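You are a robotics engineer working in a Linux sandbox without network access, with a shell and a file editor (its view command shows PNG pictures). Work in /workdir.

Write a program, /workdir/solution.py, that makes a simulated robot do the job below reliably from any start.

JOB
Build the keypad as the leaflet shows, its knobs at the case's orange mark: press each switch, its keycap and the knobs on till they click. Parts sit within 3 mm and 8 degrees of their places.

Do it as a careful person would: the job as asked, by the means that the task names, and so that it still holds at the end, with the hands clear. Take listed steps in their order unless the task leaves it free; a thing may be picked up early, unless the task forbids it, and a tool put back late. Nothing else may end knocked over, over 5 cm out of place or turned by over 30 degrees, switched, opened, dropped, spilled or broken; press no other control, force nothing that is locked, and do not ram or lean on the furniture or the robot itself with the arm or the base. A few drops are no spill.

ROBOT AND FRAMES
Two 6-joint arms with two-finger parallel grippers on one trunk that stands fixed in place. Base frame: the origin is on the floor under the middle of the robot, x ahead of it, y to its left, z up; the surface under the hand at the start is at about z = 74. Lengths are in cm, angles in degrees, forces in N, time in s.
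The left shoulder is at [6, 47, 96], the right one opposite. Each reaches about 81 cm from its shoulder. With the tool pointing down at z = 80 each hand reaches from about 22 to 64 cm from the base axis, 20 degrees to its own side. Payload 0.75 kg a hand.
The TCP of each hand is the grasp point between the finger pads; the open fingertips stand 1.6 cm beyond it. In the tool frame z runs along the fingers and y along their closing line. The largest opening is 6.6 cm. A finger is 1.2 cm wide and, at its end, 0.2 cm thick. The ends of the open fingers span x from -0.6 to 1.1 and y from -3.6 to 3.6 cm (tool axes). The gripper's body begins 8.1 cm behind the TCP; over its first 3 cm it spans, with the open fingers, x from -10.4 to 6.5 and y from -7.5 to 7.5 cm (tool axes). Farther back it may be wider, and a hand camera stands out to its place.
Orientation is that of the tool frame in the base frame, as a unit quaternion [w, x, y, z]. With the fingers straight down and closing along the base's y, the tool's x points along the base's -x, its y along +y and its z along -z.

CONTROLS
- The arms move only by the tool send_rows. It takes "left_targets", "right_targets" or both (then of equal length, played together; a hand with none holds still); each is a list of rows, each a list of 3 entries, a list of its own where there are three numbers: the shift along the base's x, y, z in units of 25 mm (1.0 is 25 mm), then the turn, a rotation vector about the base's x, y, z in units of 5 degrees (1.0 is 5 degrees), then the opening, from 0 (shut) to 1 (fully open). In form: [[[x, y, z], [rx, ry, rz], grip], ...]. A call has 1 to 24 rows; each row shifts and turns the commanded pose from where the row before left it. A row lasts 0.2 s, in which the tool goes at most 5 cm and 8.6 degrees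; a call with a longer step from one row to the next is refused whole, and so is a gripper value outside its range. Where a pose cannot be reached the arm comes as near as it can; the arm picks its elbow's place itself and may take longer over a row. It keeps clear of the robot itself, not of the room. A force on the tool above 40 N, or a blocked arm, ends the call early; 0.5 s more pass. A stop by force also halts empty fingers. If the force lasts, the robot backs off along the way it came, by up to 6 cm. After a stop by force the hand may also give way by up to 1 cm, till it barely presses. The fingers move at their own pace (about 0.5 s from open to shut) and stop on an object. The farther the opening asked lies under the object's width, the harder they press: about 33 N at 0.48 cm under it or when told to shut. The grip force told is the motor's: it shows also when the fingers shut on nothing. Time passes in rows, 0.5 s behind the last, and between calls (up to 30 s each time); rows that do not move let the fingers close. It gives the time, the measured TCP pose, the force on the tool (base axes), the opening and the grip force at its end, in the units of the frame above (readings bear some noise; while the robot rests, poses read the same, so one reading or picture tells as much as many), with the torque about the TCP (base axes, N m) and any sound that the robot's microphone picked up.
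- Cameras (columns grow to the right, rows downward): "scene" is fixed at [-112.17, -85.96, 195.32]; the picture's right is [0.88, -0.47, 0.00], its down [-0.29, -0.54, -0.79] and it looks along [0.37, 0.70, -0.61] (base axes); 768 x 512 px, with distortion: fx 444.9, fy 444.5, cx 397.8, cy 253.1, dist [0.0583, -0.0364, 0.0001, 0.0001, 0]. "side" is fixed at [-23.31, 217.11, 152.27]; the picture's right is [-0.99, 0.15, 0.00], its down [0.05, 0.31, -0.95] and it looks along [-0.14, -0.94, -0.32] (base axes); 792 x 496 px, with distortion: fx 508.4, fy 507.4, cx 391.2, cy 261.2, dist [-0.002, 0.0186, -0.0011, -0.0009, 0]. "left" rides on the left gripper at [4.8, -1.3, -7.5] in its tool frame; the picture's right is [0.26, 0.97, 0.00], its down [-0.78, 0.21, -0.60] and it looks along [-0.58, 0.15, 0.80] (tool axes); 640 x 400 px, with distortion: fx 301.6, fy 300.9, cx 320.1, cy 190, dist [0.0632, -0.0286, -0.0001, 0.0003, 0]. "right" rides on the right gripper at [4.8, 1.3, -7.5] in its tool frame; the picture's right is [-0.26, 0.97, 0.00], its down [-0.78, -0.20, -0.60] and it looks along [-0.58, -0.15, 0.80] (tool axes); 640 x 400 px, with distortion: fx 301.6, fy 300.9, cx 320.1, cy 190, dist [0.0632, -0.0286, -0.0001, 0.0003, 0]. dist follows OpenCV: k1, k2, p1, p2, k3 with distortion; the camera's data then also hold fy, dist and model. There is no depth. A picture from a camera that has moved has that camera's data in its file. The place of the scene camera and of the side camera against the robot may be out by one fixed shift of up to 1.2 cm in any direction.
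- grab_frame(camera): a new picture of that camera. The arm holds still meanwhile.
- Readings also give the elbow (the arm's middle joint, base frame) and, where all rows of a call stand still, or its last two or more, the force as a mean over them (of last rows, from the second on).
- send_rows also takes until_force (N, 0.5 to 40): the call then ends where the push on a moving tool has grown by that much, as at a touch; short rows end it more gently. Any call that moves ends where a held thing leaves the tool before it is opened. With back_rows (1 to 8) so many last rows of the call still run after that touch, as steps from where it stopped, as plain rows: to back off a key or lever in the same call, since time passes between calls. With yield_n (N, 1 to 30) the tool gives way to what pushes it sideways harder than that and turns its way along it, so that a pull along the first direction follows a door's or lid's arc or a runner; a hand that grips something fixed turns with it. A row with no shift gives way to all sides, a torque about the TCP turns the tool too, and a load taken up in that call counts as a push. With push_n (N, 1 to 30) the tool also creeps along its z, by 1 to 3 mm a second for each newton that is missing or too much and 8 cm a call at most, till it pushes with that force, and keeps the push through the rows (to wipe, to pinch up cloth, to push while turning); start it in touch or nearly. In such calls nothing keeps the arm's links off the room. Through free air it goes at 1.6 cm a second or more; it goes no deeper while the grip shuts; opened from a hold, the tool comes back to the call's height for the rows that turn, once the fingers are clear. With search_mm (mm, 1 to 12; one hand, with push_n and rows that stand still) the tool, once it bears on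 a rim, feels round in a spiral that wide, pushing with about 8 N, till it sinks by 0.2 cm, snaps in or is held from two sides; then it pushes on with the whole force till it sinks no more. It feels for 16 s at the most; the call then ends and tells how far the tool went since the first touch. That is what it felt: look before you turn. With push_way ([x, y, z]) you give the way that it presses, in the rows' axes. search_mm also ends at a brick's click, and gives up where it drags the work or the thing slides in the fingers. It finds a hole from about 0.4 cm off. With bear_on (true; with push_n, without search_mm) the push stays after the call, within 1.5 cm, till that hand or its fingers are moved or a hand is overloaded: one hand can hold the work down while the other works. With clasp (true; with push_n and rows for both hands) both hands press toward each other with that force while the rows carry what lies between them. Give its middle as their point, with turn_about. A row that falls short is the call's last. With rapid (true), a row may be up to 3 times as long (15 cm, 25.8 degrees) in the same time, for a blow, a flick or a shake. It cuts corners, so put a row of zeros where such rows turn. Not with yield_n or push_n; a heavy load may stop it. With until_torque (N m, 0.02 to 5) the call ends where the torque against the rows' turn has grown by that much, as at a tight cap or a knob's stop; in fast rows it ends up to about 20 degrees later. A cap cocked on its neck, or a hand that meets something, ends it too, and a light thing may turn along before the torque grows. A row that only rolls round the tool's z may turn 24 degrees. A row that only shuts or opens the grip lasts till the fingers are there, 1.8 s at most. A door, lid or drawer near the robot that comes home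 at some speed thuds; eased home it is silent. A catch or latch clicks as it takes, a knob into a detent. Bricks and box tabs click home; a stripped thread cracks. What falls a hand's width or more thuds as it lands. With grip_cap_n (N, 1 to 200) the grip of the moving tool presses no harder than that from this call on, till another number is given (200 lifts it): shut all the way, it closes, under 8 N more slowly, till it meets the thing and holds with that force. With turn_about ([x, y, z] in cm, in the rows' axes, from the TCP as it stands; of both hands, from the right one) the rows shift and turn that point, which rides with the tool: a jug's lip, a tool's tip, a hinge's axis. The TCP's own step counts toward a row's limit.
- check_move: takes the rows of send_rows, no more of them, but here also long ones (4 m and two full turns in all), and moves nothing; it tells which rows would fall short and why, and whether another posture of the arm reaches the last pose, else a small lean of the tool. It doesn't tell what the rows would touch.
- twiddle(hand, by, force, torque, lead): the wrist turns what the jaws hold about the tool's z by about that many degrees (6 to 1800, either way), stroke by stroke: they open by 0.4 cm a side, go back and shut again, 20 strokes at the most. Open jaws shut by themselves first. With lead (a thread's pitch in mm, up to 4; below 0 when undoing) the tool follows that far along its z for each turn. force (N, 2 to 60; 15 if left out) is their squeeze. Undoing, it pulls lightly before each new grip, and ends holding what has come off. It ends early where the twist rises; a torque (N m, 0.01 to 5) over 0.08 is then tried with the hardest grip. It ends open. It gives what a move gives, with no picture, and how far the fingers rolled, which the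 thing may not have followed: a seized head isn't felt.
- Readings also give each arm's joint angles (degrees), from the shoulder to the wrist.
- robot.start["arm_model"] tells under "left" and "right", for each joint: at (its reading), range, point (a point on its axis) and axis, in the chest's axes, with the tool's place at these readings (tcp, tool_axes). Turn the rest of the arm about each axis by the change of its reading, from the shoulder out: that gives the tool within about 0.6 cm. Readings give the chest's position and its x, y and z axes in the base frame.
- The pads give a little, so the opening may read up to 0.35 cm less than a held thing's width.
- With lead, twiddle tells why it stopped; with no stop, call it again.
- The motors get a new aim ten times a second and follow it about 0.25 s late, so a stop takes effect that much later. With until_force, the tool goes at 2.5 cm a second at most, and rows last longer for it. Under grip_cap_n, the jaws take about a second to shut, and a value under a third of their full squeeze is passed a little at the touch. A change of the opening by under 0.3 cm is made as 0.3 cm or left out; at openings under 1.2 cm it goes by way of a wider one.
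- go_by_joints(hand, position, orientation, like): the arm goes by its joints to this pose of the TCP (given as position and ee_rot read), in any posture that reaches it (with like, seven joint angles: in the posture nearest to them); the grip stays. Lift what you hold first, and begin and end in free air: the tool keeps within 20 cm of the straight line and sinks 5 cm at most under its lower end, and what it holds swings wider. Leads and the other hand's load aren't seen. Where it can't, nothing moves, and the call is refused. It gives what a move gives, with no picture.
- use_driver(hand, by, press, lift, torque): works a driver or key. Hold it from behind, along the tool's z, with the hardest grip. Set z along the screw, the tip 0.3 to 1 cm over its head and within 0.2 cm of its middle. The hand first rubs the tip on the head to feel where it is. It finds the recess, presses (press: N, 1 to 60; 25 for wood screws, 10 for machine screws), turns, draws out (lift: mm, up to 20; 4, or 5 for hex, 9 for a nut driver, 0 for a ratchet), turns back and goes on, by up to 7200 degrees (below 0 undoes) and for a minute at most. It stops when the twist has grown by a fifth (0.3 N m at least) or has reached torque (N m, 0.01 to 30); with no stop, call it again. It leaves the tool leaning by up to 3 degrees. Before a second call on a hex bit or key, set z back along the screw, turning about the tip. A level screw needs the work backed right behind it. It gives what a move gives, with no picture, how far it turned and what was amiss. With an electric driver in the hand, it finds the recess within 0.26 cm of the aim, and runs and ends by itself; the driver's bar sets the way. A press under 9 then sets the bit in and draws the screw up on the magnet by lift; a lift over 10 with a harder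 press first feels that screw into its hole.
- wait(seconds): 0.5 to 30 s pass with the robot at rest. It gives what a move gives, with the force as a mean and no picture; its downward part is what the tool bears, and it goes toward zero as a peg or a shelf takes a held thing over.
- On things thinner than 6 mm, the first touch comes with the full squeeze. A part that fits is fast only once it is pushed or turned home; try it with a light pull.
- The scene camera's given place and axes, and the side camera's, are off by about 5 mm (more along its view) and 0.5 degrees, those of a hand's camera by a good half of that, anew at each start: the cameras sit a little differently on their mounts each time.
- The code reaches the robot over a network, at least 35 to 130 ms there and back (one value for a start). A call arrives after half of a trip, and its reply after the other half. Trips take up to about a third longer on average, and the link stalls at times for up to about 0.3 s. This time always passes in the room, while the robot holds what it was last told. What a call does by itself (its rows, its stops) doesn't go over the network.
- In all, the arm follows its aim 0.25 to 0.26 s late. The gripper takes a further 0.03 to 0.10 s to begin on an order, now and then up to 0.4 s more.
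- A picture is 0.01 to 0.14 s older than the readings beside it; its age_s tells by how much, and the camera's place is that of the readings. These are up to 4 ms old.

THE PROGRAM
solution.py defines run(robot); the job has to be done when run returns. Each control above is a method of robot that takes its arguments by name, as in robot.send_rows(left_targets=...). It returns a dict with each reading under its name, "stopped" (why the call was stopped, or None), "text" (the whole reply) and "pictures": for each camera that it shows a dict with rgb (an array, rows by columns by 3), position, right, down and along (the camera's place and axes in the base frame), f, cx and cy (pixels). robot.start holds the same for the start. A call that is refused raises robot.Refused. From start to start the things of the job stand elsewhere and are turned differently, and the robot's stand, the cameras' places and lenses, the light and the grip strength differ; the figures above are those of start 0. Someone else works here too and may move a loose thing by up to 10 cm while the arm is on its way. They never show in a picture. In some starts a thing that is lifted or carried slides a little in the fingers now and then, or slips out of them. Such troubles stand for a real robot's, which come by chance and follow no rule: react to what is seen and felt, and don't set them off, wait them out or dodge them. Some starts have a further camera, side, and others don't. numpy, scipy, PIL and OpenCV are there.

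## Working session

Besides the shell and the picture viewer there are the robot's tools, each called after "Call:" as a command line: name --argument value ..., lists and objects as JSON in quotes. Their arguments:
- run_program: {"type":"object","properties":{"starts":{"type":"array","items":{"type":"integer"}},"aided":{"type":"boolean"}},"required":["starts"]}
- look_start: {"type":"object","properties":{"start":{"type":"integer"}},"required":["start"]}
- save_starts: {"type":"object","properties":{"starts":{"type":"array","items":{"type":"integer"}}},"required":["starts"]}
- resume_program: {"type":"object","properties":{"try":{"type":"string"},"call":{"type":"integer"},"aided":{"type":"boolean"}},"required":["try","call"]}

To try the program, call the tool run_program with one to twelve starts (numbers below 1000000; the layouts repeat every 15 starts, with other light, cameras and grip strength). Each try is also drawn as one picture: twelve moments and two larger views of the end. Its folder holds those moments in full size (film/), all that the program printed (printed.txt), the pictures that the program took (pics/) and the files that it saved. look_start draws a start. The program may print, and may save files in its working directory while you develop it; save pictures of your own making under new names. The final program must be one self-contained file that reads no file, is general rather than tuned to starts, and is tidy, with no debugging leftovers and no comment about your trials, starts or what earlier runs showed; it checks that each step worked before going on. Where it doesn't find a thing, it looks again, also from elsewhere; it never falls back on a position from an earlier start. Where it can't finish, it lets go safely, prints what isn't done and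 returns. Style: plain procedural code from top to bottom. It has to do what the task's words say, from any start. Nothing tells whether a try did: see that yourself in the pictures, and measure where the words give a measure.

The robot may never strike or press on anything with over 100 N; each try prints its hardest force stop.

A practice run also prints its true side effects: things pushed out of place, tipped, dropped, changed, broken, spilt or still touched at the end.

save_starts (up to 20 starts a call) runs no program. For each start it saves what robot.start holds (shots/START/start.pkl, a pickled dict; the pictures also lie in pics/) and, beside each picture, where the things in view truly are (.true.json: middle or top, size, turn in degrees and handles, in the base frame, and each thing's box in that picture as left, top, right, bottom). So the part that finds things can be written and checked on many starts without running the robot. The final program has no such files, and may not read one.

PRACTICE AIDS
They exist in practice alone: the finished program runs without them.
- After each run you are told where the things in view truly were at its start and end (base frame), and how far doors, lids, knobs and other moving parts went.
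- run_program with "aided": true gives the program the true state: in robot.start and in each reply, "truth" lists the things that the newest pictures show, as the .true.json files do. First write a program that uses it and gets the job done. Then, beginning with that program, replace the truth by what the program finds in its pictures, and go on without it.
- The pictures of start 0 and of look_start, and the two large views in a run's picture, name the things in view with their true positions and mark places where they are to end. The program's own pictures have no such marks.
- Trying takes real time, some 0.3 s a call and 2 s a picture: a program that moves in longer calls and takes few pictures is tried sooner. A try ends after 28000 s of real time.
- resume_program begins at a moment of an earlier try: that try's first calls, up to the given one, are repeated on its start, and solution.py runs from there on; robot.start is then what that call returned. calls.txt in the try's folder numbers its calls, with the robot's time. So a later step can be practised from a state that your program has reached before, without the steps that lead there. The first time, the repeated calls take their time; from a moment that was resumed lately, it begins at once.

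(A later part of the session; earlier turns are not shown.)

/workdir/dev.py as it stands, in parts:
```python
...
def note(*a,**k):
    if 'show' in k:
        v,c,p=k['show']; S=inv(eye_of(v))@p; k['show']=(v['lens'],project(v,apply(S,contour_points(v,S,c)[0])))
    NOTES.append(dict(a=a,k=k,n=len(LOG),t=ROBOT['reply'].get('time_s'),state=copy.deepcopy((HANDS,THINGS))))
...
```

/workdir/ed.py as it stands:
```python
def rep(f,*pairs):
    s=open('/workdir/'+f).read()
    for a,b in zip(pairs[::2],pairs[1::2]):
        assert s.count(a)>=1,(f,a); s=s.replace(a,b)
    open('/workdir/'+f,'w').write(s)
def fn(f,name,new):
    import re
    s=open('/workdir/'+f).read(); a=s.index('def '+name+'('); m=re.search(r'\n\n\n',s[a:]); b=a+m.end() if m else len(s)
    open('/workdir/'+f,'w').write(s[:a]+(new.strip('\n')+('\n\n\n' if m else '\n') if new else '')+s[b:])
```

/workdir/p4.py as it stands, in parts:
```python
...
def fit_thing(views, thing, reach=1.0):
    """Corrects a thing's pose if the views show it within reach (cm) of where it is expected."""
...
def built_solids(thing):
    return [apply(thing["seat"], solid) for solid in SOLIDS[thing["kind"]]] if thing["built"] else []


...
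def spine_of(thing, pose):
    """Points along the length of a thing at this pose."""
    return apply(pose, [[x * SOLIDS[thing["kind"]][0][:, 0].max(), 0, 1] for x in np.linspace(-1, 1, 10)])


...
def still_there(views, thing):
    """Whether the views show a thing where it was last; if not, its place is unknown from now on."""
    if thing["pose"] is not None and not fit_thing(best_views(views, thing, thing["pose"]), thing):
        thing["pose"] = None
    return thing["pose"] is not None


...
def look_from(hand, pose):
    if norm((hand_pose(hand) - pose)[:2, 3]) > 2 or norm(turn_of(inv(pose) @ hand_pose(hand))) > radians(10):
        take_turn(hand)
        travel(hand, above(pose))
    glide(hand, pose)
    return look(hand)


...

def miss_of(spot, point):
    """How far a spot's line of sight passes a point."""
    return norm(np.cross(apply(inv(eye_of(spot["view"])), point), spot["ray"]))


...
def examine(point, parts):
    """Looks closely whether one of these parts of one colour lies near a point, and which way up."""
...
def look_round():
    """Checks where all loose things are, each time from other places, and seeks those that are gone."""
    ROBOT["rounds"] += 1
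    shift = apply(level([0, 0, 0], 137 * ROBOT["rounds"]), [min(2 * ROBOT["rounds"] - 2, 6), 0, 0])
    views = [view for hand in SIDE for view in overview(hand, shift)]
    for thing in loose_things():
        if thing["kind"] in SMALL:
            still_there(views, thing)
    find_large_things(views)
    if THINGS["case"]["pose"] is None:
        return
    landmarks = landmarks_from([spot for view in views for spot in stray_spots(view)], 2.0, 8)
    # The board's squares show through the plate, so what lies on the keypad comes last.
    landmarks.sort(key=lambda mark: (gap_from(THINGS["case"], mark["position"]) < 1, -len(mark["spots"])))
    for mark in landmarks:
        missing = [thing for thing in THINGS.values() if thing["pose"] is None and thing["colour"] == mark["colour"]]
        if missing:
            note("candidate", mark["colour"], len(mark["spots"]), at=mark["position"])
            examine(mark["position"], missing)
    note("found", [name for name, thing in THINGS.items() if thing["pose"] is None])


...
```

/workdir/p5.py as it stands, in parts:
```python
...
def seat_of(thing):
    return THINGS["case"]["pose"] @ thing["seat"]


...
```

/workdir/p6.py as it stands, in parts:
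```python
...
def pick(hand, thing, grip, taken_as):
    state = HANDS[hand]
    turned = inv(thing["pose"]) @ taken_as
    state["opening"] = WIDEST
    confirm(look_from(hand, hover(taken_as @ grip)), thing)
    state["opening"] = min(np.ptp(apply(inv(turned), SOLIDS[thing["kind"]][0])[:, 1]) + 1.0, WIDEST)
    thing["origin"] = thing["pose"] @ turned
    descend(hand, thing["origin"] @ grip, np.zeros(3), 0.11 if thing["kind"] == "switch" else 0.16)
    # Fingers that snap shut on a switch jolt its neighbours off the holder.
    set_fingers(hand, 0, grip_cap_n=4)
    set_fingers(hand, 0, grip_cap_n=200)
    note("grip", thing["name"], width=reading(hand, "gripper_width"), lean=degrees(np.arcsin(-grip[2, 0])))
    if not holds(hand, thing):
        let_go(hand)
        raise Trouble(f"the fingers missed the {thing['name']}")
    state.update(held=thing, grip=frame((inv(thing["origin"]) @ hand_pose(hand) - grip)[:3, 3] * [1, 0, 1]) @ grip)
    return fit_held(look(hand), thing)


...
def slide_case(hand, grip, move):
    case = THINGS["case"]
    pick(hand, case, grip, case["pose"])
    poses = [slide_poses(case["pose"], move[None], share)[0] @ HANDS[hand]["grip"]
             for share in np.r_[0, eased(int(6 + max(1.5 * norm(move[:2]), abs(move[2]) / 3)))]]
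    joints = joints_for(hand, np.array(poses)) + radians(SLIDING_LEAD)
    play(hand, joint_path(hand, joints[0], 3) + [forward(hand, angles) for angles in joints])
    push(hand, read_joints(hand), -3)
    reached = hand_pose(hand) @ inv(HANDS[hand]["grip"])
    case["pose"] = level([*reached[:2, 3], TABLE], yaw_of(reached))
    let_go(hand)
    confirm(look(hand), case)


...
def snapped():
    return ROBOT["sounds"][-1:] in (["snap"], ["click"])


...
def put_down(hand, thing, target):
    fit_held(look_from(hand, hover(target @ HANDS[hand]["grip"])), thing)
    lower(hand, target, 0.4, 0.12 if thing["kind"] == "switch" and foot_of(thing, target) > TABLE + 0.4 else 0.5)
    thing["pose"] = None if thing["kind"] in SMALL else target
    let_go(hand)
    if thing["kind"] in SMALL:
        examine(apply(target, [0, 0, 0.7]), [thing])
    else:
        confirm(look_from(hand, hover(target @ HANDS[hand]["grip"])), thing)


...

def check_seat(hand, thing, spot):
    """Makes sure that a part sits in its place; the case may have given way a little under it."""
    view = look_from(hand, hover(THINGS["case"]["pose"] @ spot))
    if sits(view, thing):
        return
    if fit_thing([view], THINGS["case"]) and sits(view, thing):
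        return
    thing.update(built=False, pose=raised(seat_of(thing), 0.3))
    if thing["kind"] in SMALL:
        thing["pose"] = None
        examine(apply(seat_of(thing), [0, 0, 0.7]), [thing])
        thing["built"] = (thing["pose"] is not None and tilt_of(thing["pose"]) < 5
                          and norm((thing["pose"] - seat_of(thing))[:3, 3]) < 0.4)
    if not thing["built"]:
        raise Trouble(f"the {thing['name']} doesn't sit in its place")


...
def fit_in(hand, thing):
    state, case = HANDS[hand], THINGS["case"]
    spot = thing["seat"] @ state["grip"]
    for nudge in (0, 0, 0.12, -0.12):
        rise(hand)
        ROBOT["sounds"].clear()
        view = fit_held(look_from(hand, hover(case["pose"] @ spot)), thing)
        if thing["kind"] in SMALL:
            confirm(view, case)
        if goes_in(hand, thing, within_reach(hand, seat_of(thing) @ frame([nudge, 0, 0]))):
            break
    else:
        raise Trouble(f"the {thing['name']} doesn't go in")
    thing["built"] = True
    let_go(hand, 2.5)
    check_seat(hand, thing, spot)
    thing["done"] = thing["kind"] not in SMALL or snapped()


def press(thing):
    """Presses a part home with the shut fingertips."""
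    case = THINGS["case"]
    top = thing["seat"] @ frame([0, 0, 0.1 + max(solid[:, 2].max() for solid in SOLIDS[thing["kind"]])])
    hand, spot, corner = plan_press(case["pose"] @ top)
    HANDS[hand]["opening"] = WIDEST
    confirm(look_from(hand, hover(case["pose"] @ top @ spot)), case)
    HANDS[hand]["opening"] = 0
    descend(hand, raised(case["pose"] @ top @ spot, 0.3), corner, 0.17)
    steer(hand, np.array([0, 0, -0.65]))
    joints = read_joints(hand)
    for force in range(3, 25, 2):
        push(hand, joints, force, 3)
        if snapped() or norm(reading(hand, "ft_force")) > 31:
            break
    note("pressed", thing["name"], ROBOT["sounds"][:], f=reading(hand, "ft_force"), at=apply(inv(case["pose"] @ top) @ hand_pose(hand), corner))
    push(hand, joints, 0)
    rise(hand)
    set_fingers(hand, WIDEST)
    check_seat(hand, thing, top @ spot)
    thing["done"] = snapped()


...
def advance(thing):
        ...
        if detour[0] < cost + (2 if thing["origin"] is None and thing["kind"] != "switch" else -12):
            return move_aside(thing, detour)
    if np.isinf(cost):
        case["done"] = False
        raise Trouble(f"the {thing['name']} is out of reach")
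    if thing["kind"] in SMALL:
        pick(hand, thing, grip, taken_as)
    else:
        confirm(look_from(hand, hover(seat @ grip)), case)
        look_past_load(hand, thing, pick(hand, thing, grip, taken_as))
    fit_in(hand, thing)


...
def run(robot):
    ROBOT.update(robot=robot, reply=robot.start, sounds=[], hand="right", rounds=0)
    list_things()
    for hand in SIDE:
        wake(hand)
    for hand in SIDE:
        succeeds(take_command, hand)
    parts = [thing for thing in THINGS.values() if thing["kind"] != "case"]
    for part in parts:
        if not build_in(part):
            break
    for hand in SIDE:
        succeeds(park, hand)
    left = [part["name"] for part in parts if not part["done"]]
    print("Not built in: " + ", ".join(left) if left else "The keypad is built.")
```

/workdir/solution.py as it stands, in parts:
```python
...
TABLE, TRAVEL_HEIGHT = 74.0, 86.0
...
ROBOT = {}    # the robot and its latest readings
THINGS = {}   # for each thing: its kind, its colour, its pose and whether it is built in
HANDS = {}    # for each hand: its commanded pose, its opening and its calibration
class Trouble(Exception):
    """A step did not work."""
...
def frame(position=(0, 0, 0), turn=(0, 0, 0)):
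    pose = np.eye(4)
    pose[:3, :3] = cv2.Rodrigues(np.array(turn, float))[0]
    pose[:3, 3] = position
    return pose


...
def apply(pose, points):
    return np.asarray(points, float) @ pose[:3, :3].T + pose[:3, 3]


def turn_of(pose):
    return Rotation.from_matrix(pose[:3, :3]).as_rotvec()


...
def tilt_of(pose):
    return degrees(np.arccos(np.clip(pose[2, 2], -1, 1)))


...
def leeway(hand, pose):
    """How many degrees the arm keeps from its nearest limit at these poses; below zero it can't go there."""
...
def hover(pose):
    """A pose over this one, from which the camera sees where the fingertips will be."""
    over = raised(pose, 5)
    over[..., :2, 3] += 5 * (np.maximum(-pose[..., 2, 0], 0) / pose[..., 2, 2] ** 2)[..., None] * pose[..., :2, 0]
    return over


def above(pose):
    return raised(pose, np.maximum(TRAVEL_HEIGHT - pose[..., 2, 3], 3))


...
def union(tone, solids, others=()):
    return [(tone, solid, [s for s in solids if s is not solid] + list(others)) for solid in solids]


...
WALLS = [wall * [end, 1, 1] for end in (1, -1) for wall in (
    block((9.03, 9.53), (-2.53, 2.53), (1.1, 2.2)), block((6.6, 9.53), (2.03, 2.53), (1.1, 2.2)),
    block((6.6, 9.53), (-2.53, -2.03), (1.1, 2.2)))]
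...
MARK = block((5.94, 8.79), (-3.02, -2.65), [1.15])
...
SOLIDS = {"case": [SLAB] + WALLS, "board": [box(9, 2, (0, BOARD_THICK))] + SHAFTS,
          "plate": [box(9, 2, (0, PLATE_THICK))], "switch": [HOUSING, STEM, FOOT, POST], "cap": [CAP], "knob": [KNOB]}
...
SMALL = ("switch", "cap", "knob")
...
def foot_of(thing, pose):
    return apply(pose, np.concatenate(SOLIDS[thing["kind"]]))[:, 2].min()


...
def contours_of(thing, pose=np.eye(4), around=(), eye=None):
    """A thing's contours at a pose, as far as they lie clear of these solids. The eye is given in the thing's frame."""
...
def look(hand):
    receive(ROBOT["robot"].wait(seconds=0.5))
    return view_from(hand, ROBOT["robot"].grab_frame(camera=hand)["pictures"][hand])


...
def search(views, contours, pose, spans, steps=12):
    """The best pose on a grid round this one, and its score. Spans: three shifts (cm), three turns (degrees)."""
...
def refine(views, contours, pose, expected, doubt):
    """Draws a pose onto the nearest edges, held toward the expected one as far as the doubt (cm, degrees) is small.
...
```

```bash
cd /workdir && cat p5.py dev.py rawv.py off.py ed.py t56.py ev.py
```

```text
# ---------------------------------------------------------------- planning grips
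# A grip is the pose of the hand in the frame of the thing; the fingers close along the thing's y.

LEANS = range(-33, 46, 3)    # any farther, and the gripper's body comes too near the table
WIDTHS = {"case": 6.2, "board": 4.0, "plate": 4.0, "switch": 1.5, "cap": 1.75, "knob": 1.98}
GRIP_HEIGHTS = {"case": 0.3, "board": -0.12, "plate": -0.05, "switch": 0.7, "cap": 0.25, "knob": 0.5}
GRIP_PLACES = {"case": (0, 4, -4, 8, -8), "board": (0, 4, -4), "plate": (0, 4, -4)}
ASKEW = {"switch": (0, 8, -8), "cap": (0, 8, -8, 18, -18, 30, -30), "knob": range(0, 90, 15)}
SEAT_HEIGHTS = {"case": 0.0, "board": PAD_TOP, "plate": BOARD_TOP, "switch": BOARD_TOP,
                "cap": BOARD_TOP + 1.2, "knob": BOARD_TOP + 0.7}


def list_things():
    """The things of the job, in the leaflet's order."""
    entries = [(kind, kind, None, 0.0) for kind in ("case", "board", "plate")]
    entries += [(f"{colour} {kind}", kind, colour, x) for kind in ("switch", "cap") for colour, x in KEY_X.items()]
    entries += [(f"{which} knob", "knob", "yellow", x) for which, x in zip(("inner", "outer"), SHAFT_X)]
    THINGS.clear()
    for name, kind, colour, x in entries:
        THINGS[name] = {"name": name, "kind": kind, "colour": colour, "seat": frame([x, 0, SEAT_HEIGHTS[kind]]),
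                        "pose": None, "origin": None, "built": False, "done": False}


def seat_of(thing):
    return THINGS["case"]["pose"] @ thing["seat"]


def strain(hand, poses):
    """What it costs to come down to these poses: nothing if the hand is upright and far from the arm's limits,
    and endlessly much beyond them."""
    margin = np.min([leeway(hand, stop) for stop in (above(hover(poses)), raised(poses, 6), raised(poses, -1))], 0)
    lean = degrees(np.arctan2(-poses[..., 2, 0], -poses[..., 2, 2]))
    # With the camera underneath, a leaning hand sees its load from the side and judges it less well.
    costs = 6 * np.exp(-np.maximum(margin, 0) / 2.5) + np.maximum(lean / 17, -lean / 24) ** 2
    for x in (-10.9, 6) if THINGS["plate"]["built"] else ():
        body = (poses @ [x, 0, -9.7, 1])[..., :3]
        costs += 10 * np.maximum(KEYPAD_TOP + 0.5 - body[..., 2], 0) * (gap_from(THINGS["case"], body) < 4)
    return np.where((margin > 0) & (lean > LEANS[0] - 1) & (lean < LEANS[-1] + 1), costs, np.inf)


def pick_options(hand, thing):
    """The grips that the hand can take, each with the best of the poses that the thing may be taken to have, and with
    its cost. A small part that lies level may be taken by any side, and askew: the fingers turn it square."""
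    kind = thing["kind"]
    tilt = round(tilt_of(thing["pose"])) if kind in SMALL else 0
    rolls = (0, 8, -8) if kind == "switch" and not tilt else (0,)
    ways = list(itertools.product(GRIP_PLACES.get(kind, (0,)), rolls, (0, 180), LEANS))
    grips = np.array([frame([x, 0, 0], radians([roll, -tilt, 0])) @ pointing_down([0, 0, 0], yaw, lean)
                      for x, roll, yaw, lean in ways])
    grips[:, 2, 3] = MIDDLES[kind] if is_tipped(thing) else GRIP_HEIGHTS[kind] + 0.5 * abs(grips[:, 2, 0])
    turns = list(itertools.product(range(0, 360, 90), ASKEW[kind])) if kind in SMALL and tilt % 180 == 0 else [(0, 0)]
    poses = np.array([thing["pose"] @ level([0, 0, 0], quarter + askew) for quarter, askew in turns])
    sides = np.array([[x, y * (WIDTHS[kind] / 2 + 0.8), 0.7] for x in (-0.7, 0.7) for y in (-1, 1)])
    room = np.array([room_at(apply(pose, sides), thing).min() for pose in poses])
    costs = 30 * np.maximum(0.8 - room, 0) + [0 if kind == "knob" else abs(askew) / 3 for _, askew in turns]
    costs = costs[:, None] + [3 * abs(x) + abs(roll) / 2 for x, roll, _, _ in ways]
    costs += strain(hand, poses[:, None] @ grips)
    possible = np.isfinite(costs).any(0)
    possible[0] = True    # there is always an option, if only at an endless cost
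    return grips[possible], poses[costs.argmin(0)][possible], costs.min(0)[possible]


def carry_costs(hand, options, targets):
    """For each target pose and each grip: the cost of bringing the thing there."""
    grips, _, costs = options
    batches = np.array_split(targets, 1 + len(targets) // 100)
    return costs + np.concatenate([strain(hand, batch[:, None] @ grips) for batch in batches])


def plan_carry(thing, targets, extra=0.0):
    """The cheapest way to bring a thing to one of these poses: cost, hand, grip, the thing's pose and the target."""
    plans = []
    for hand in SIDE:
        grips, poses, _ = options = pick_options(hand, thing)
        costs = carry_costs(hand, options, targets) + np.reshape(extra, (-1, 1))
        target, grip = np.unravel_index(costs.argmin(), costs.shape)
        plans.append((costs.min(), hand, grips[grip], poses[grip], targets[target]))
    return min(plans, key=lambda plan: plan[0])


def slide_poses(start, moves, share):
    """Where a thing is after a share of each of these moves: x and y in cm, and a turn in degrees."""
    poses = np.tile(start, (len(moves), 1, 1))
    poses[:, :3, :3] = Rotation.from_euler("z", share * moves[:, 2:], degrees=True).as_matrix() @ start[:3, :3]
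    poses[:, :2, 3] += share * moves[:, :2]
    return poses


def best_slide(ways, costs):
    """Of these ways for the case, the cheapest that a hand can follow throughout: cost, hand, grip and its number."""
    best = (np.inf, None, None, 0)
    for hand in SIDE:
        for grip, _, effort in zip(*pick_options(hand, THINGS["case"])):
            rivals = np.flatnonzero(costs + effort < best[0])
            totals = costs[rivals] + effort + strain(hand, ways[rivals, -1] @ grip)
            rivals, totals = rivals[totals < best[0]], totals[totals < best[0]]
            totals[(leeway(hand, ways[rivals, 1:] @ grip) < 1).any(1)] = np.inf
            if np.isfinite(totals).any():
                best = (totals.min(), hand, grip, rivals[totals.argmin()])
    return best


def plan_case():
    """Chooses where to slide the case so that the hands can build well. Gives what that gains, the hand, the grip,
    the move (x, y and turn), the points that the case sweeps, and the caps and knobs that lie in its way."""
    case = THINGS["case"]
    start = level(case["pose"][:3, 3], yaw_of(case["pose"]))
    moves = np.array([[0, 0, 0]] + [[x - start[0, 3], y - start[1, 3], turn] for x in np.arange(27, 49, 1.5)
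                                    for y in range(-8, 16, 2) for turn in range(-96, 97, 12)])
    rim = np.array([[x, y, 0, 1] for x in range(-10, 11, 2) for y in (-3.1, 0, 3.1)])
    stages = np.stack([slide_poses(start, moves, share) for share in np.linspace(0, 1, 13)], 1)
    swept = np.einsum("nsij,kj->nski", stages, rim)[..., :3]
    to_edge = swept[..., 0].min(2) - BENCH[0, 0]
    costs = np.where(to_edge.min(1) > -1, 4 * np.maximum(1 - to_edge[:, -1], 0) ** 2, np.inf)
    parts, in_way = [thing for thing in loose_things() if thing is not case], []
    for part in parts:
        gaps = gap_from(part, swept).min(2) - 1.2 * (part["kind"] == "switch")
        crowding = np.where(gaps.min(1) < min(1.2, gaps[0, 0] - 0.2), np.inf, 4 * np.maximum(3.5 - gaps[:, -1], 0) ** 2)
        in_way.append((crowding > 12) & (part["kind"] in ("cap", "knob")))
        costs += np.where(in_way[-1], 12, crowding)
    free = np.isfinite(costs)
    for part in parts:
        own = [carry_costs(hand, pick_options(hand, part), stages[free, -1] @ part["seat"]).min(1) for hand in SIDE]
        costs[free] += np.minimum(np.min(own, 0), 16 if part["kind"] in ("cap", "knob") else 60)
    cost, hand, grip, move = best_slide(stages, costs)
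    return (min(costs[0], 999) - cost, hand, grip, moves[move], swept[move].reshape(-1, 3),
            [part for part, blocks in zip(parts, in_way) if blocks[move]])


def free_places(thing, swept=()):
    """Places on the table where a small part can be put, clear of the other things, their stands and these points."""
    taken = [spine_of(other, other["origin"]) for other in THINGS.values()
             if other["origin"] is not None and other["origin"][2, 3] > TABLE + 0.5] + list(swept)
    places = np.array([[x, y, TABLE] for x in range(27, 52, 3) for y in range(-30, 31, 3)])
    places = [place for place in places[room_at(places, thing) > 4]
              if all(norm((points - place)[:, :2], axis=1).min() > 5.5 for points in taken)]
    if not places:
        raise Trouble(f"there is no free place for the {thing['name']}")
    return places


def lying(thing, place, yaw, tilt):
    """The pose of a small part that touches the table at this place."""
    pose = tilted(thing, place, yaw, tilt)
    return raised(pose, TABLE - foot_of(thing, pose))


def plan_aside(thing, seat, swept=()):
    """The cheapest way to bring a small part to a free place, and from there to its seat."""
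    places = free_places(thing, swept)
    onward = [plan_carry(dict(thing, pose=lying(thing, place, 0, 0)), seat[None])[0] for place in places]
    targets = np.array([lying(thing, place, yaw, 0) for place in places for yaw in range(0, 360, 30)])
    return plan_carry(thing, targets, np.repeat(onward, 12) + 0.02 * norm((targets - thing["pose"])[:, :2, 3], axis=1))


def plan_righting(thing):
    """The best way to lay a tipped part down nearer to upright. From 30 degrees it drops onto its foot by itself;
    where one move can't turn it that far, it is laid so that the next one can."""
    targets, extra = [], []
    for place, yaw in itertools.product(free_places(thing), range(0, 360, 30)):
        middle = place + [0, 0, 0.8]
        takes = np.array([pointing_down(middle, yaw + 180, 42), pointing_down(middle, yaw, -30)])
        onward = min(min(strain(hand, takes).min() for hand in SIDE), 35)
        for tilt in (10, 20, 30, 80, 95, 110, 140, 170):
            targets.append(lying(thing, place, yaw, tilt))
            unfinished = (tilt / 12) ** 2 if tilt < 45 else onward + (50 if tilt < 125 else 100)
            extra.append(unfinished + 0.02 * norm(place - thing["pose"][:3, 3]))
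    return plan_carry(thing, np.array(targets), extra)


def plan_press(top):
    """The hand that presses best on this place, its pose in the place's frame, and the point of it that touches."""
    plans = []
    for hand, yaw, lean in itertools.product(SIDE, range(0, 360, 30), range(-24, 25, 6)):
        corner = np.array([0.4 * np.sign(lean), 0, 0])
        spot = pointing_down([0, 0, 0], yaw, lean) @ frame(-corner)
        way = inv(HANDS[hand]["aim"]) @ top @ spot
        cost = strain(hand, raised(top @ spot, -2)) + (lean / 8) ** 2
        plans.append((cost + 0.02 * norm(way[:3, 3]) + 0.5 * norm(turn_of(way)), hand, spot, corner))
    return min(plans, key=lambda plan: plan[0])[1:]




import pickle, time, copy, sys
np.set_printoptions(precision=2,suppress=True,linewidth=200)
LOG=[]; NOTES=[]
def sound(): return ROBOT['reply'].get('heard') or ''
def note(*a,**k):
    if 'show' in k:
        v,c,p=k['show']; S=inv(eye_of(v))@p; k['show']=(v['lens'],project(v,apply(S,contour_points(v,S,c)[0])))
    NOTES.append(dict(a=a,k=k,n=len(LOG),t=ROBOT['reply'].get('time_s'),state=copy.deepcopy((HANDS,THINGS))))
class Spy:
    def __init__(s,r): s.r=r; s.start=r.start; s.Refused=r.Refused
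    def __getattr__(s,name):
        def f(**kw):
            r=getattr(s.r,name)(**kw); g=sys._getframe(1); tag=[]
            while g and len(tag)<7: tag.append(g.f_code.co_name); g=g.f_back
            LOG.append(dict(name=name,kw=kw,r=r if name=='grab_frame' else {k:v for k,v in r.items() if k!='pictures'},tag=tag,cmd={h:HANDS[h]['aim'].copy() for h in HANDS}))
            if r.get('heard') or r.get('stopped'): note('EVENT',tag[1],r.get('heard'),r.get('stopped'))
            return r
        return f
_run=run
def run(robot):
    try: _run(Spy(robot))
    except Trouble as t: note('TROUBLE',str(t))
    finally: print(dict(__import__('collections').Counter(x['a'][1][:40] for x in NOTES if x['a'][0]=='TROUBLE')),__import__('resource').getrusage(0).ru_maxrss//1024); pickle.dump(dict(log=LOG,start=robot.start,notes=NOTES),open('log.pkl','wb'))
# views of a final-build run, rebuilt from its picture files
import off,json,os
from off import *
def load_run(run):
    begin(pickle.load(open('shots/0/start.pkl','rb'))); list_things(); ROBOT['sounds']=[]; ROBOT['rounds']=0
    F={int(os.path.basename(f)[:3]) if os.path.basename(f)[3]=='_' else int(os.path.basename(f)[:4]):f for f in glob.glob(f'runs/{run}/pics/*t.png')}
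    def V(i,width=6.59):
        f=F[i]; h='left' if 'left' in f else 'right'; p=json.load(open(f[:-3]+'json')); p['rgb']=cv2.imread(f)[...,::-1].copy()
        if 'f' not in p: print(p.keys())
        eye=frame(p['position']); eye[:3,:3]=Rotation.from_matrix(np.transpose([p[k] for k in ('right','down','along')])).as_matrix()
        j=inverse(h,eye@inv(HANDS[h]['told'])); off.read_joints=lambda hand:j; ROBOT['reply']={h+'_gripper_width':width}
        return view_from(h,p)
    ids=sorted(F)[1:29]; views=[]
    for h in SIDE: fit_camera(h,[V(i) for i in ids if h in F[i]][:7])
    views=[V(i) for i in ids]; calibrate([s for v in views for s in spots_in(v)]); find_small_things(views); find_large_things(views)
    return V
ims=[]
def nn(*a,**k):
    s=k.pop('show',None); print(a,{x:np.round(y,2) for x,y in k.items()})
    if s: ims.append(over(s[0],[(s[1],s[2])],None,size=800,text=str(a[:2])))
# offline harness
import sys,glob,pickle,time
src=''.join(open(f).read() for f in sorted(glob.glob('/workdir/p[0-9].py')))
exec(compile(src,'/workdir/all.py','exec')); open('/workdir/all.py','w').write(src)
import lg
def note(*a,**k): pass
from dv import zoom,tile
np.set_printoptions(precision=2,suppress=True,linewidth=200)
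def begin(start):
    ROBOT.update(reply=start); out=[]
    for h in SIDE:
        out.append(wake(h))
    return out
def mkview(p):
    ROBOT['reply']=p['r']; v=view_from(p['h'],p['pic']); v['truth']=p['truth']; return v
def vec(T): return np.r_[T[:3,3],degrees(turn_of(T))]
def over(view,items,at=None,rad=2,size=370,gamma=.7,text=''):
    E=inv(eye_of(view)); pts=[(project(view,apply(E@T,contour_points(view,E@T,c)[0])),(0,255,0) if k%2==0 else (255,0,255)) for k,(c,T) in enumerate(items)]
    if at is None: b=(0,0,640,400)
    else: X=apply(E,[at]); u=np.clip(project(view,X)[0],0,[640,400]); r=min(300,300*rad/max(X[0,2],1)); b=(u[0]-r,u[1]-r,u[0]+r,u[1]+r)
    im=zoom(view['lens']['rgb'],b,size/(b[2]-b[0]),pts=pts,gamma=gamma,ticks=False); cv2.putText(im,text,(3,14),0,.45,(0,255,255)); return im
def truths(V):
    T={}
    for v in V:
        for t in v['truth'] or []:
            n=t['name']; T[n+str(t['centre']) if 'knob' in n else n]=t
    return T
def marks(T):
    M=[]
    for n,t in T.items():
        if 'keycap' in n or 'key switch' in n: M.append((n.split()[0],'cap' if 'cap' in n else 'switch',np.array(t['centre'])))
        if 'knob' in n: M.append(('yellow','knob',np.array(t['centre'])))
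        if n=='keypad board': M+=[(c,'square',apply(level(t['centre'],t['yaw']),[-7.4+2.2*i,0,-.7])) for i,c in enumerate(COLOURS)]
    return M
def survey_of(run):
    d,P=lg.load(run); begin(d['start']); V=[mkview(p) for p in P]; S=[s for v in V for s in spots_in(v)]; calibrate(S); return V,S,truths(V)
def truecal(S,T,verbose=True,sag=False):
    M=marks(T); obs={h:[] for h in SIDE}
    for m in landmarks_from(S,1.5):
        e,k,X=min((norm(m['position']-X),k,tuple(X)) for c,k,X in M if c==m['colour'])
        if e<2.5 and k!='knob':
            for s in m['spots']: obs[s['view']['hand']].append((s,np.r_[X[:2],SPOT_HEIGHTS[k]]))
    db=np.r_[radians([3]*6+[.3]*3),.2,.2,.2,1,1,1,.01,.01]
    for h in SIDE:
        st=HANDS[h]; sp=[o[0] for o in obs[h]]; X=np.array([o[1] for o in obs[h]])
        def f(v):
            p=v*db; st.update(offsets=p[:6],camera=frame(turn=p[6:9])@st['mount'],shift=p[9:12]); o,w=sight_lines(sp); return np.r_[np.cross(apply(frame(p[12:15],[*p[15:],0]),X-shoulder(h))+shoulder(h)-o,w).ravel()/.05,v]
        s=least_squares(f,np.zeros(17),loss='soft_l1'); r=f(s.x)
        if verbose: print('  true',h,degrees(st['offsets']),st['shift'],degrees(s.x*db)[6:9],'base',(s.x*db)[12:15],degrees(s.x*db)[15:],'res',np.percentile(norm(r[:-17].reshape(-1,3),axis=1)*.05,[50,90]),len(sp))
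def things_true(S,T):
    "truth things moved into the calibrated frame"
    M=marks(T); A=[];B=[]
    for m in landmarks_from(S,.8):
        e,k,X=min((norm(m['position']-X),k,tuple(X)) for c,k,X in M if c==m['colour'])
        if e<2 and len(m['spots'])>2 and k!='knob': A.append(X[:2]); B.append(m['position'][:2])
    A=np.array(A)@[1,1j];B=np.array(B)@[1,1j]; r=np.vdot(A-A.mean(),B-B.mean()); r/=abs(r); t=B.mean()-r*A.mean(); G=level([t.real,t.imag,0],degrees(np.angle(r))); out=[]
    for n,t in T.items():
        for key,kind,z in(('keycap','cap',74),('key switch','switch',HOLDER_TOP),('knob','knob',74),('keypad case','case',74),('keypad board','board',75.8),('switch plate','plate',75.8),('switch holder','holder',74)):
            if key in n: out.append(dict(kind=kind,colour=n.split()[0],pose=G@level([*t['centre'][:2],z],t['yaw'])))
    return out,G
def cached(run):
    import os
    f=f'/tmp/cal_{run}.pkl'; d,P=lg.load(run); begin(d['start']); V=[mkview(p) for p in P]; S=[s for v in V for s in spots_in(v)]
    if os.path.exists(f): HANDS.update(pickle.load(open(f,'rb')))
    else: calibrate(S); pickle.dump(HANDS,open(f,'wb'))
    return V,S,truths(V)
RUNS=('015_start0','015_start1','015_start3','015_start22')
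def state_at(run,note_i):
    import copy
    d,P=lg.load(run); H,T=copy.deepcopy(d['notes'][note_i]['state']); HANDS.update(H); list_things()
    for k in THINGS: THINGS[k].update({a:b for a,b in T[k].items() if a!='seat'})
    return d,P
def views_in(P,a,b): return [mkview(p) for p in P if a<=p['i']<b]
def rep(f,*pairs):
    s=open('/workdir/'+f).read()
    for a,b in zip(pairs[::2],pairs[1::2]):
        assert s.count(a)>=1,(f,a); s=s.replace(a,b)
    open('/workdir/'+f,'w').write(s)
def fn(f,name,new):
    import re
    s=open('/workdir/'+f).read(); a=s.index('def '+name+'('); m=re.search(r'\n\n\n',s[a:]); b=a+m.end() if m else len(s)
    open('/workdir/'+f,'w').write(s[:a]+(new.strip('\n')+('\n\n\n' if m else '\n') if new else '')+s[b:])
from off import *
import copy
ims=[]
for run in [f[5:] for f in sorted(glob.glob(f'runs/045*/'))]:
    d,P=lg.load(run); o=run[9:]
    for i,x in enumerate(d['notes']):
        if x['a'][0]=='home' and x['a'][1] in('board','plate','red switch'):
            H,T=copy.deepcopy(x['state']); HANDS.update(H); THINGS.update(T)
            v=mkview(next(p for p in P if p['pic'] is x['k']['show'][0])); T=truths([v]); c=T['keypad case']
            for n in ('keypad board','switch plate')[:1+(x['a'][1]!='board')]:
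                if n in T: t=T[n]; z=(complex(*t['centre'][:2])-complex(*c['centre'][:2]))*np.exp(-1j*np.radians(c['yaw'])); o+=' %.2f %.1f'%(z.real,t['centre'][2])
            o+=' |'
            if x['a'][1]=='board' and run[9:11] in('75','76','78','81','85','87'):
                b=THINGS['board']; cp=THINGS['case']['pose']; own=contours_of(b,b['seat'],WALLS)
                p,_=search([v],own,cp,[.3,.2,0,0,0,0]); p,_=refine([v],own,p,cp,[.5,.5,.5,1,3,1])
                ims.append(over(v,[(CONTOURS['case'],p),(CONTOURS['case'],cp)],apply(p,[-8.5 if apply(inv(p),eye_of(v)[:3,3])[0]>0 else 8.5,0,2]),3,500,text=run))
    print(o)
tile(ims,3)
# python ev.py PREFIX... : events and troubles of runs
import sys,mkn,numpy as np
from nt import line
for name,d in mkn.notes(sys.argv[1:]):
    cur=''; out=[]
    for i,x in enumerate(d['notes']):
        a=x['a']
        if a[0]=='begin': cur=a[1]
        if a[0]=='TROUBLE': out.append('#%d %s: T %s'%(i,cur,a[1][:50]))
        if a[0]=='EVENT' and (a[3] or a[2]!='snap'): out.append('#%d %s: %s %s %s'%(i,cur,a[1],a[2] or '',(a[3] or '').split(':')[-1][:28]))
        if a[0]=='held':
            v=x['k']['d']
            if np.abs(v[:3]).max()>.2 or abs(v[4])>3: out.append('#%d %s held %s'%(i,a[1],np.round(v,1)))
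    T=d['notes'][-1]['state'][1]
    print(name,'t=%d'%d['notes'][-1]['t'],'last:',cur,'|',' | '.join(out[:int(__import__('os').environ.get('N',8))]))
```

```bash
cd /workdir && mkdir -p bak/f1 && cp p?.py bak/f1/ && python - <<'E'
from ed import *
rep('p4.py','''def miss_of(spot, point):''','''def end_views(hand, pose):
    """Views from over both ends of the case, as far as the hand can shift this pose along it."""
    views = []
    for way in THINGS["case"]["pose"][:3, 0] * [[-1], [1]]:
        poses = np.array([frame(way * length) @ pose for length in (8, 6, 4, 2, 0)])
        margin = np.minimum(leeway(hand, poses), leeway(hand, above(poses)))
        views.append(look_from(hand, poses[np.minimum(margin, 0).argmax()]))
    return views


def miss_of(spot, point):''')
fn('p6.py','confirm','''
def confirm(thing, *views):
    if not still_there(views, thing):
        raise Trouble(f"the {thing['name']} isn't where it was")
''')
rep('p6.py','confirm(look_from(hand, hover(taken_as @ grip)), thing)','confirm(thing, look_from(hand, hover(taken_as @ grip)))',
 'confirm(look(hand), case)','confirm(case, look(hand))',
 'confirm(look_from(hand, hover(target @ HANDS[hand]["grip"])), thing)','confirm(thing, look_from(hand, hover(target @ HANDS[hand]["grip"])))',
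 'confirm(view, case)','confirm(case, view)',
 'confirm(look_from(hand, hover(case["pose"] @ top @ spot)), case)','confirm(case, look_from(hand, hover(case["pose"] @ top @ spot)))',
 'confirm(look_from(hand, hover(seat @ grip)), case)','confirm(case, *end_views(hand, hover(seat @ grip)))')
fn('p6.py','sits','''
def check_flat(hand, thing, spot):
    """Makes sure that the board or the plate lies down in the case, with neither end riding on a wall."""
    case, shafts = THINGS["case"], built_solids(THINGS["board"])[1:]
    views, inside = end_views(hand, hover(case["pose"] @ spot)), built_solids(thing)[:1] + shafts
    bare = union("dark", SOLIDS["case"], inside) + [("orange", MARK, WALLS + inside)]
    poses, shares = [], []
    for contours in (bare, contours_of(thing, thing["seat"], WALLS + shafts)):
        pose, _ = search(views, contours, case["pose"], [0.5, 0.2, 0.4, 0, 2.5, 0], 4)
        for _ in range(2):
            pose, support = refine(views, contours, pose, case["pose"], [0.5, 0.5, 0.5, 1, 3, 1])
        poses.append(pose @ thing["seat"])
        shares.append(support.sum() / (len(support) + 5))
    gaps = spine_of(thing, poses[1]) - spine_of(thing, poses[0])
    note("flat", thing["name"], shares=shares, gaps=gaps[[0, -1]].ravel(), show=(views[-1], contours, pose))
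    if min(shares) < 0.55 or norm(gaps, axis=1).max() > 0.33:
        thing.update(built=False, pose=poses[1])
        raise Trouble(f"the {thing['name']} doesn't lie flat in the case")


def sits(view, thing):
    """Whether a view shows a small part in its place on the keypad."""
    kind, seat = thing["kind"], seat_of(thing)
    around = [apply(inv(thing["seat"]), solid) for other in THINGS.values() for solid in built_solids(other)[:2]
              if other["kind"] in SMALL and other["seat"][0, 3] != thing["seat"][0, 3]]
    contours = contours_of(thing, around=around)
    turn = 0.1 if kind == "knob" else 8
    pose, _ = search([view], contours, seat, [0.3, 0.3, 0, 0, 0, turn])
    pose, support = refine([view], contours, pose, seat, [0.3, 0.3, 0.05, 0.3, 0.3, turn])
    corners = SOLIDS[kind][0]
    farthest = norm(apply(pose, corners) - apply(seat, corners), axis=1).max()
    note("home", thing["name"], n=len(support), sup=support.mean(), d=np.r_[(inv(seat) @ pose)[:3, 3], degrees(turn_of(inv(seat) @ pose))], far=farthest, show=(view, contours, pose))
    return len(support) > 15 and support.mean() > 0.72 and farthest < 0.3
''')
fn('p6.py','check_seat','''
def check_seat(hand, thing, spot):
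    """Makes sure that a small part sits in its place; the case may have given way a little under it."""
    view = look_from(hand, hover(THINGS["case"]["pose"] @ spot))
    if sits(view, thing) or (fit_thing([view], THINGS["case"]) and sits(view, thing)):
        return
    thing.update(built=False, pose=None)
    examine(apply(seat_of(thing), [0, 0, 0.7]), [thing])
    thing["built"] = (thing["pose"] is not None and tilt_of(thing["pose"]) < 5
                      and norm((thing["pose"] - seat_of(thing))[:3, 3]) < 0.4)
    if not thing["built"]:
        raise Trouble(f"the {thing['name']} doesn't sit in its place")
''')
rep('p6.py','''    check_seat(hand, thing, spot)
    thing["done"] = thing["kind"] not in SMALL or snapped()''','''    if thing["kind"] in SMALL:
        check_seat(hand, thing, spot)
    else:
        check_flat(hand, thing, spot)
    thing["done"] = thing["kind"] not in SMALL or snapped()''',
'''    thing["origin"] = thing["pose"] @ turned
''','''    thing["origin"] = thing["pose"] @ turned
    if foot_of(thing, thing["pose"]) > TABLE + 0.4:
        ROBOT["stands"].append(spine_of(thing, thing["pose"]))
''','sounds=[], hand','sounds=[], stands=[], hand')
rep('p5.py','''    taken = [spine_of(other, other["origin"]) for other in THINGS.values()
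             if other["origin"] is not None and other["origin"][2, 3] > TABLE + 0.5] + list(swept)
''','''    taken = ROBOT["stands"] + list(swept)
''')
E
cat > dev_miss.py <<'E'


# test only: the first placing of the board and the plate is off along the case; stop after the first switch
_goes_in=goes_in; _n={}
def goes_in(hand,thing,target):
    k=thing['name']; _n[k]=_n.get(k,0)+1
    if k in('board','plate') and _n[k]==1:
        r=np.random.RandomState(int(abs(target[0,3])*1e4)%99999+len(k)); e=r.choice([-1,1])*r.uniform(.25,.55); note('forced',k,e); target=target@frame([e,0,0])
        _goes_in(hand,thing,target); return True
    return _goes_in(hand,thing,target)
_build_in=build_in
def build_in(thing): return thing['name']!='yellow switch' and _build_in(thing)
E
sh mk; cat dev_miss.py >> solution.py; python -c "import solution"
```

```text
(no output)
```

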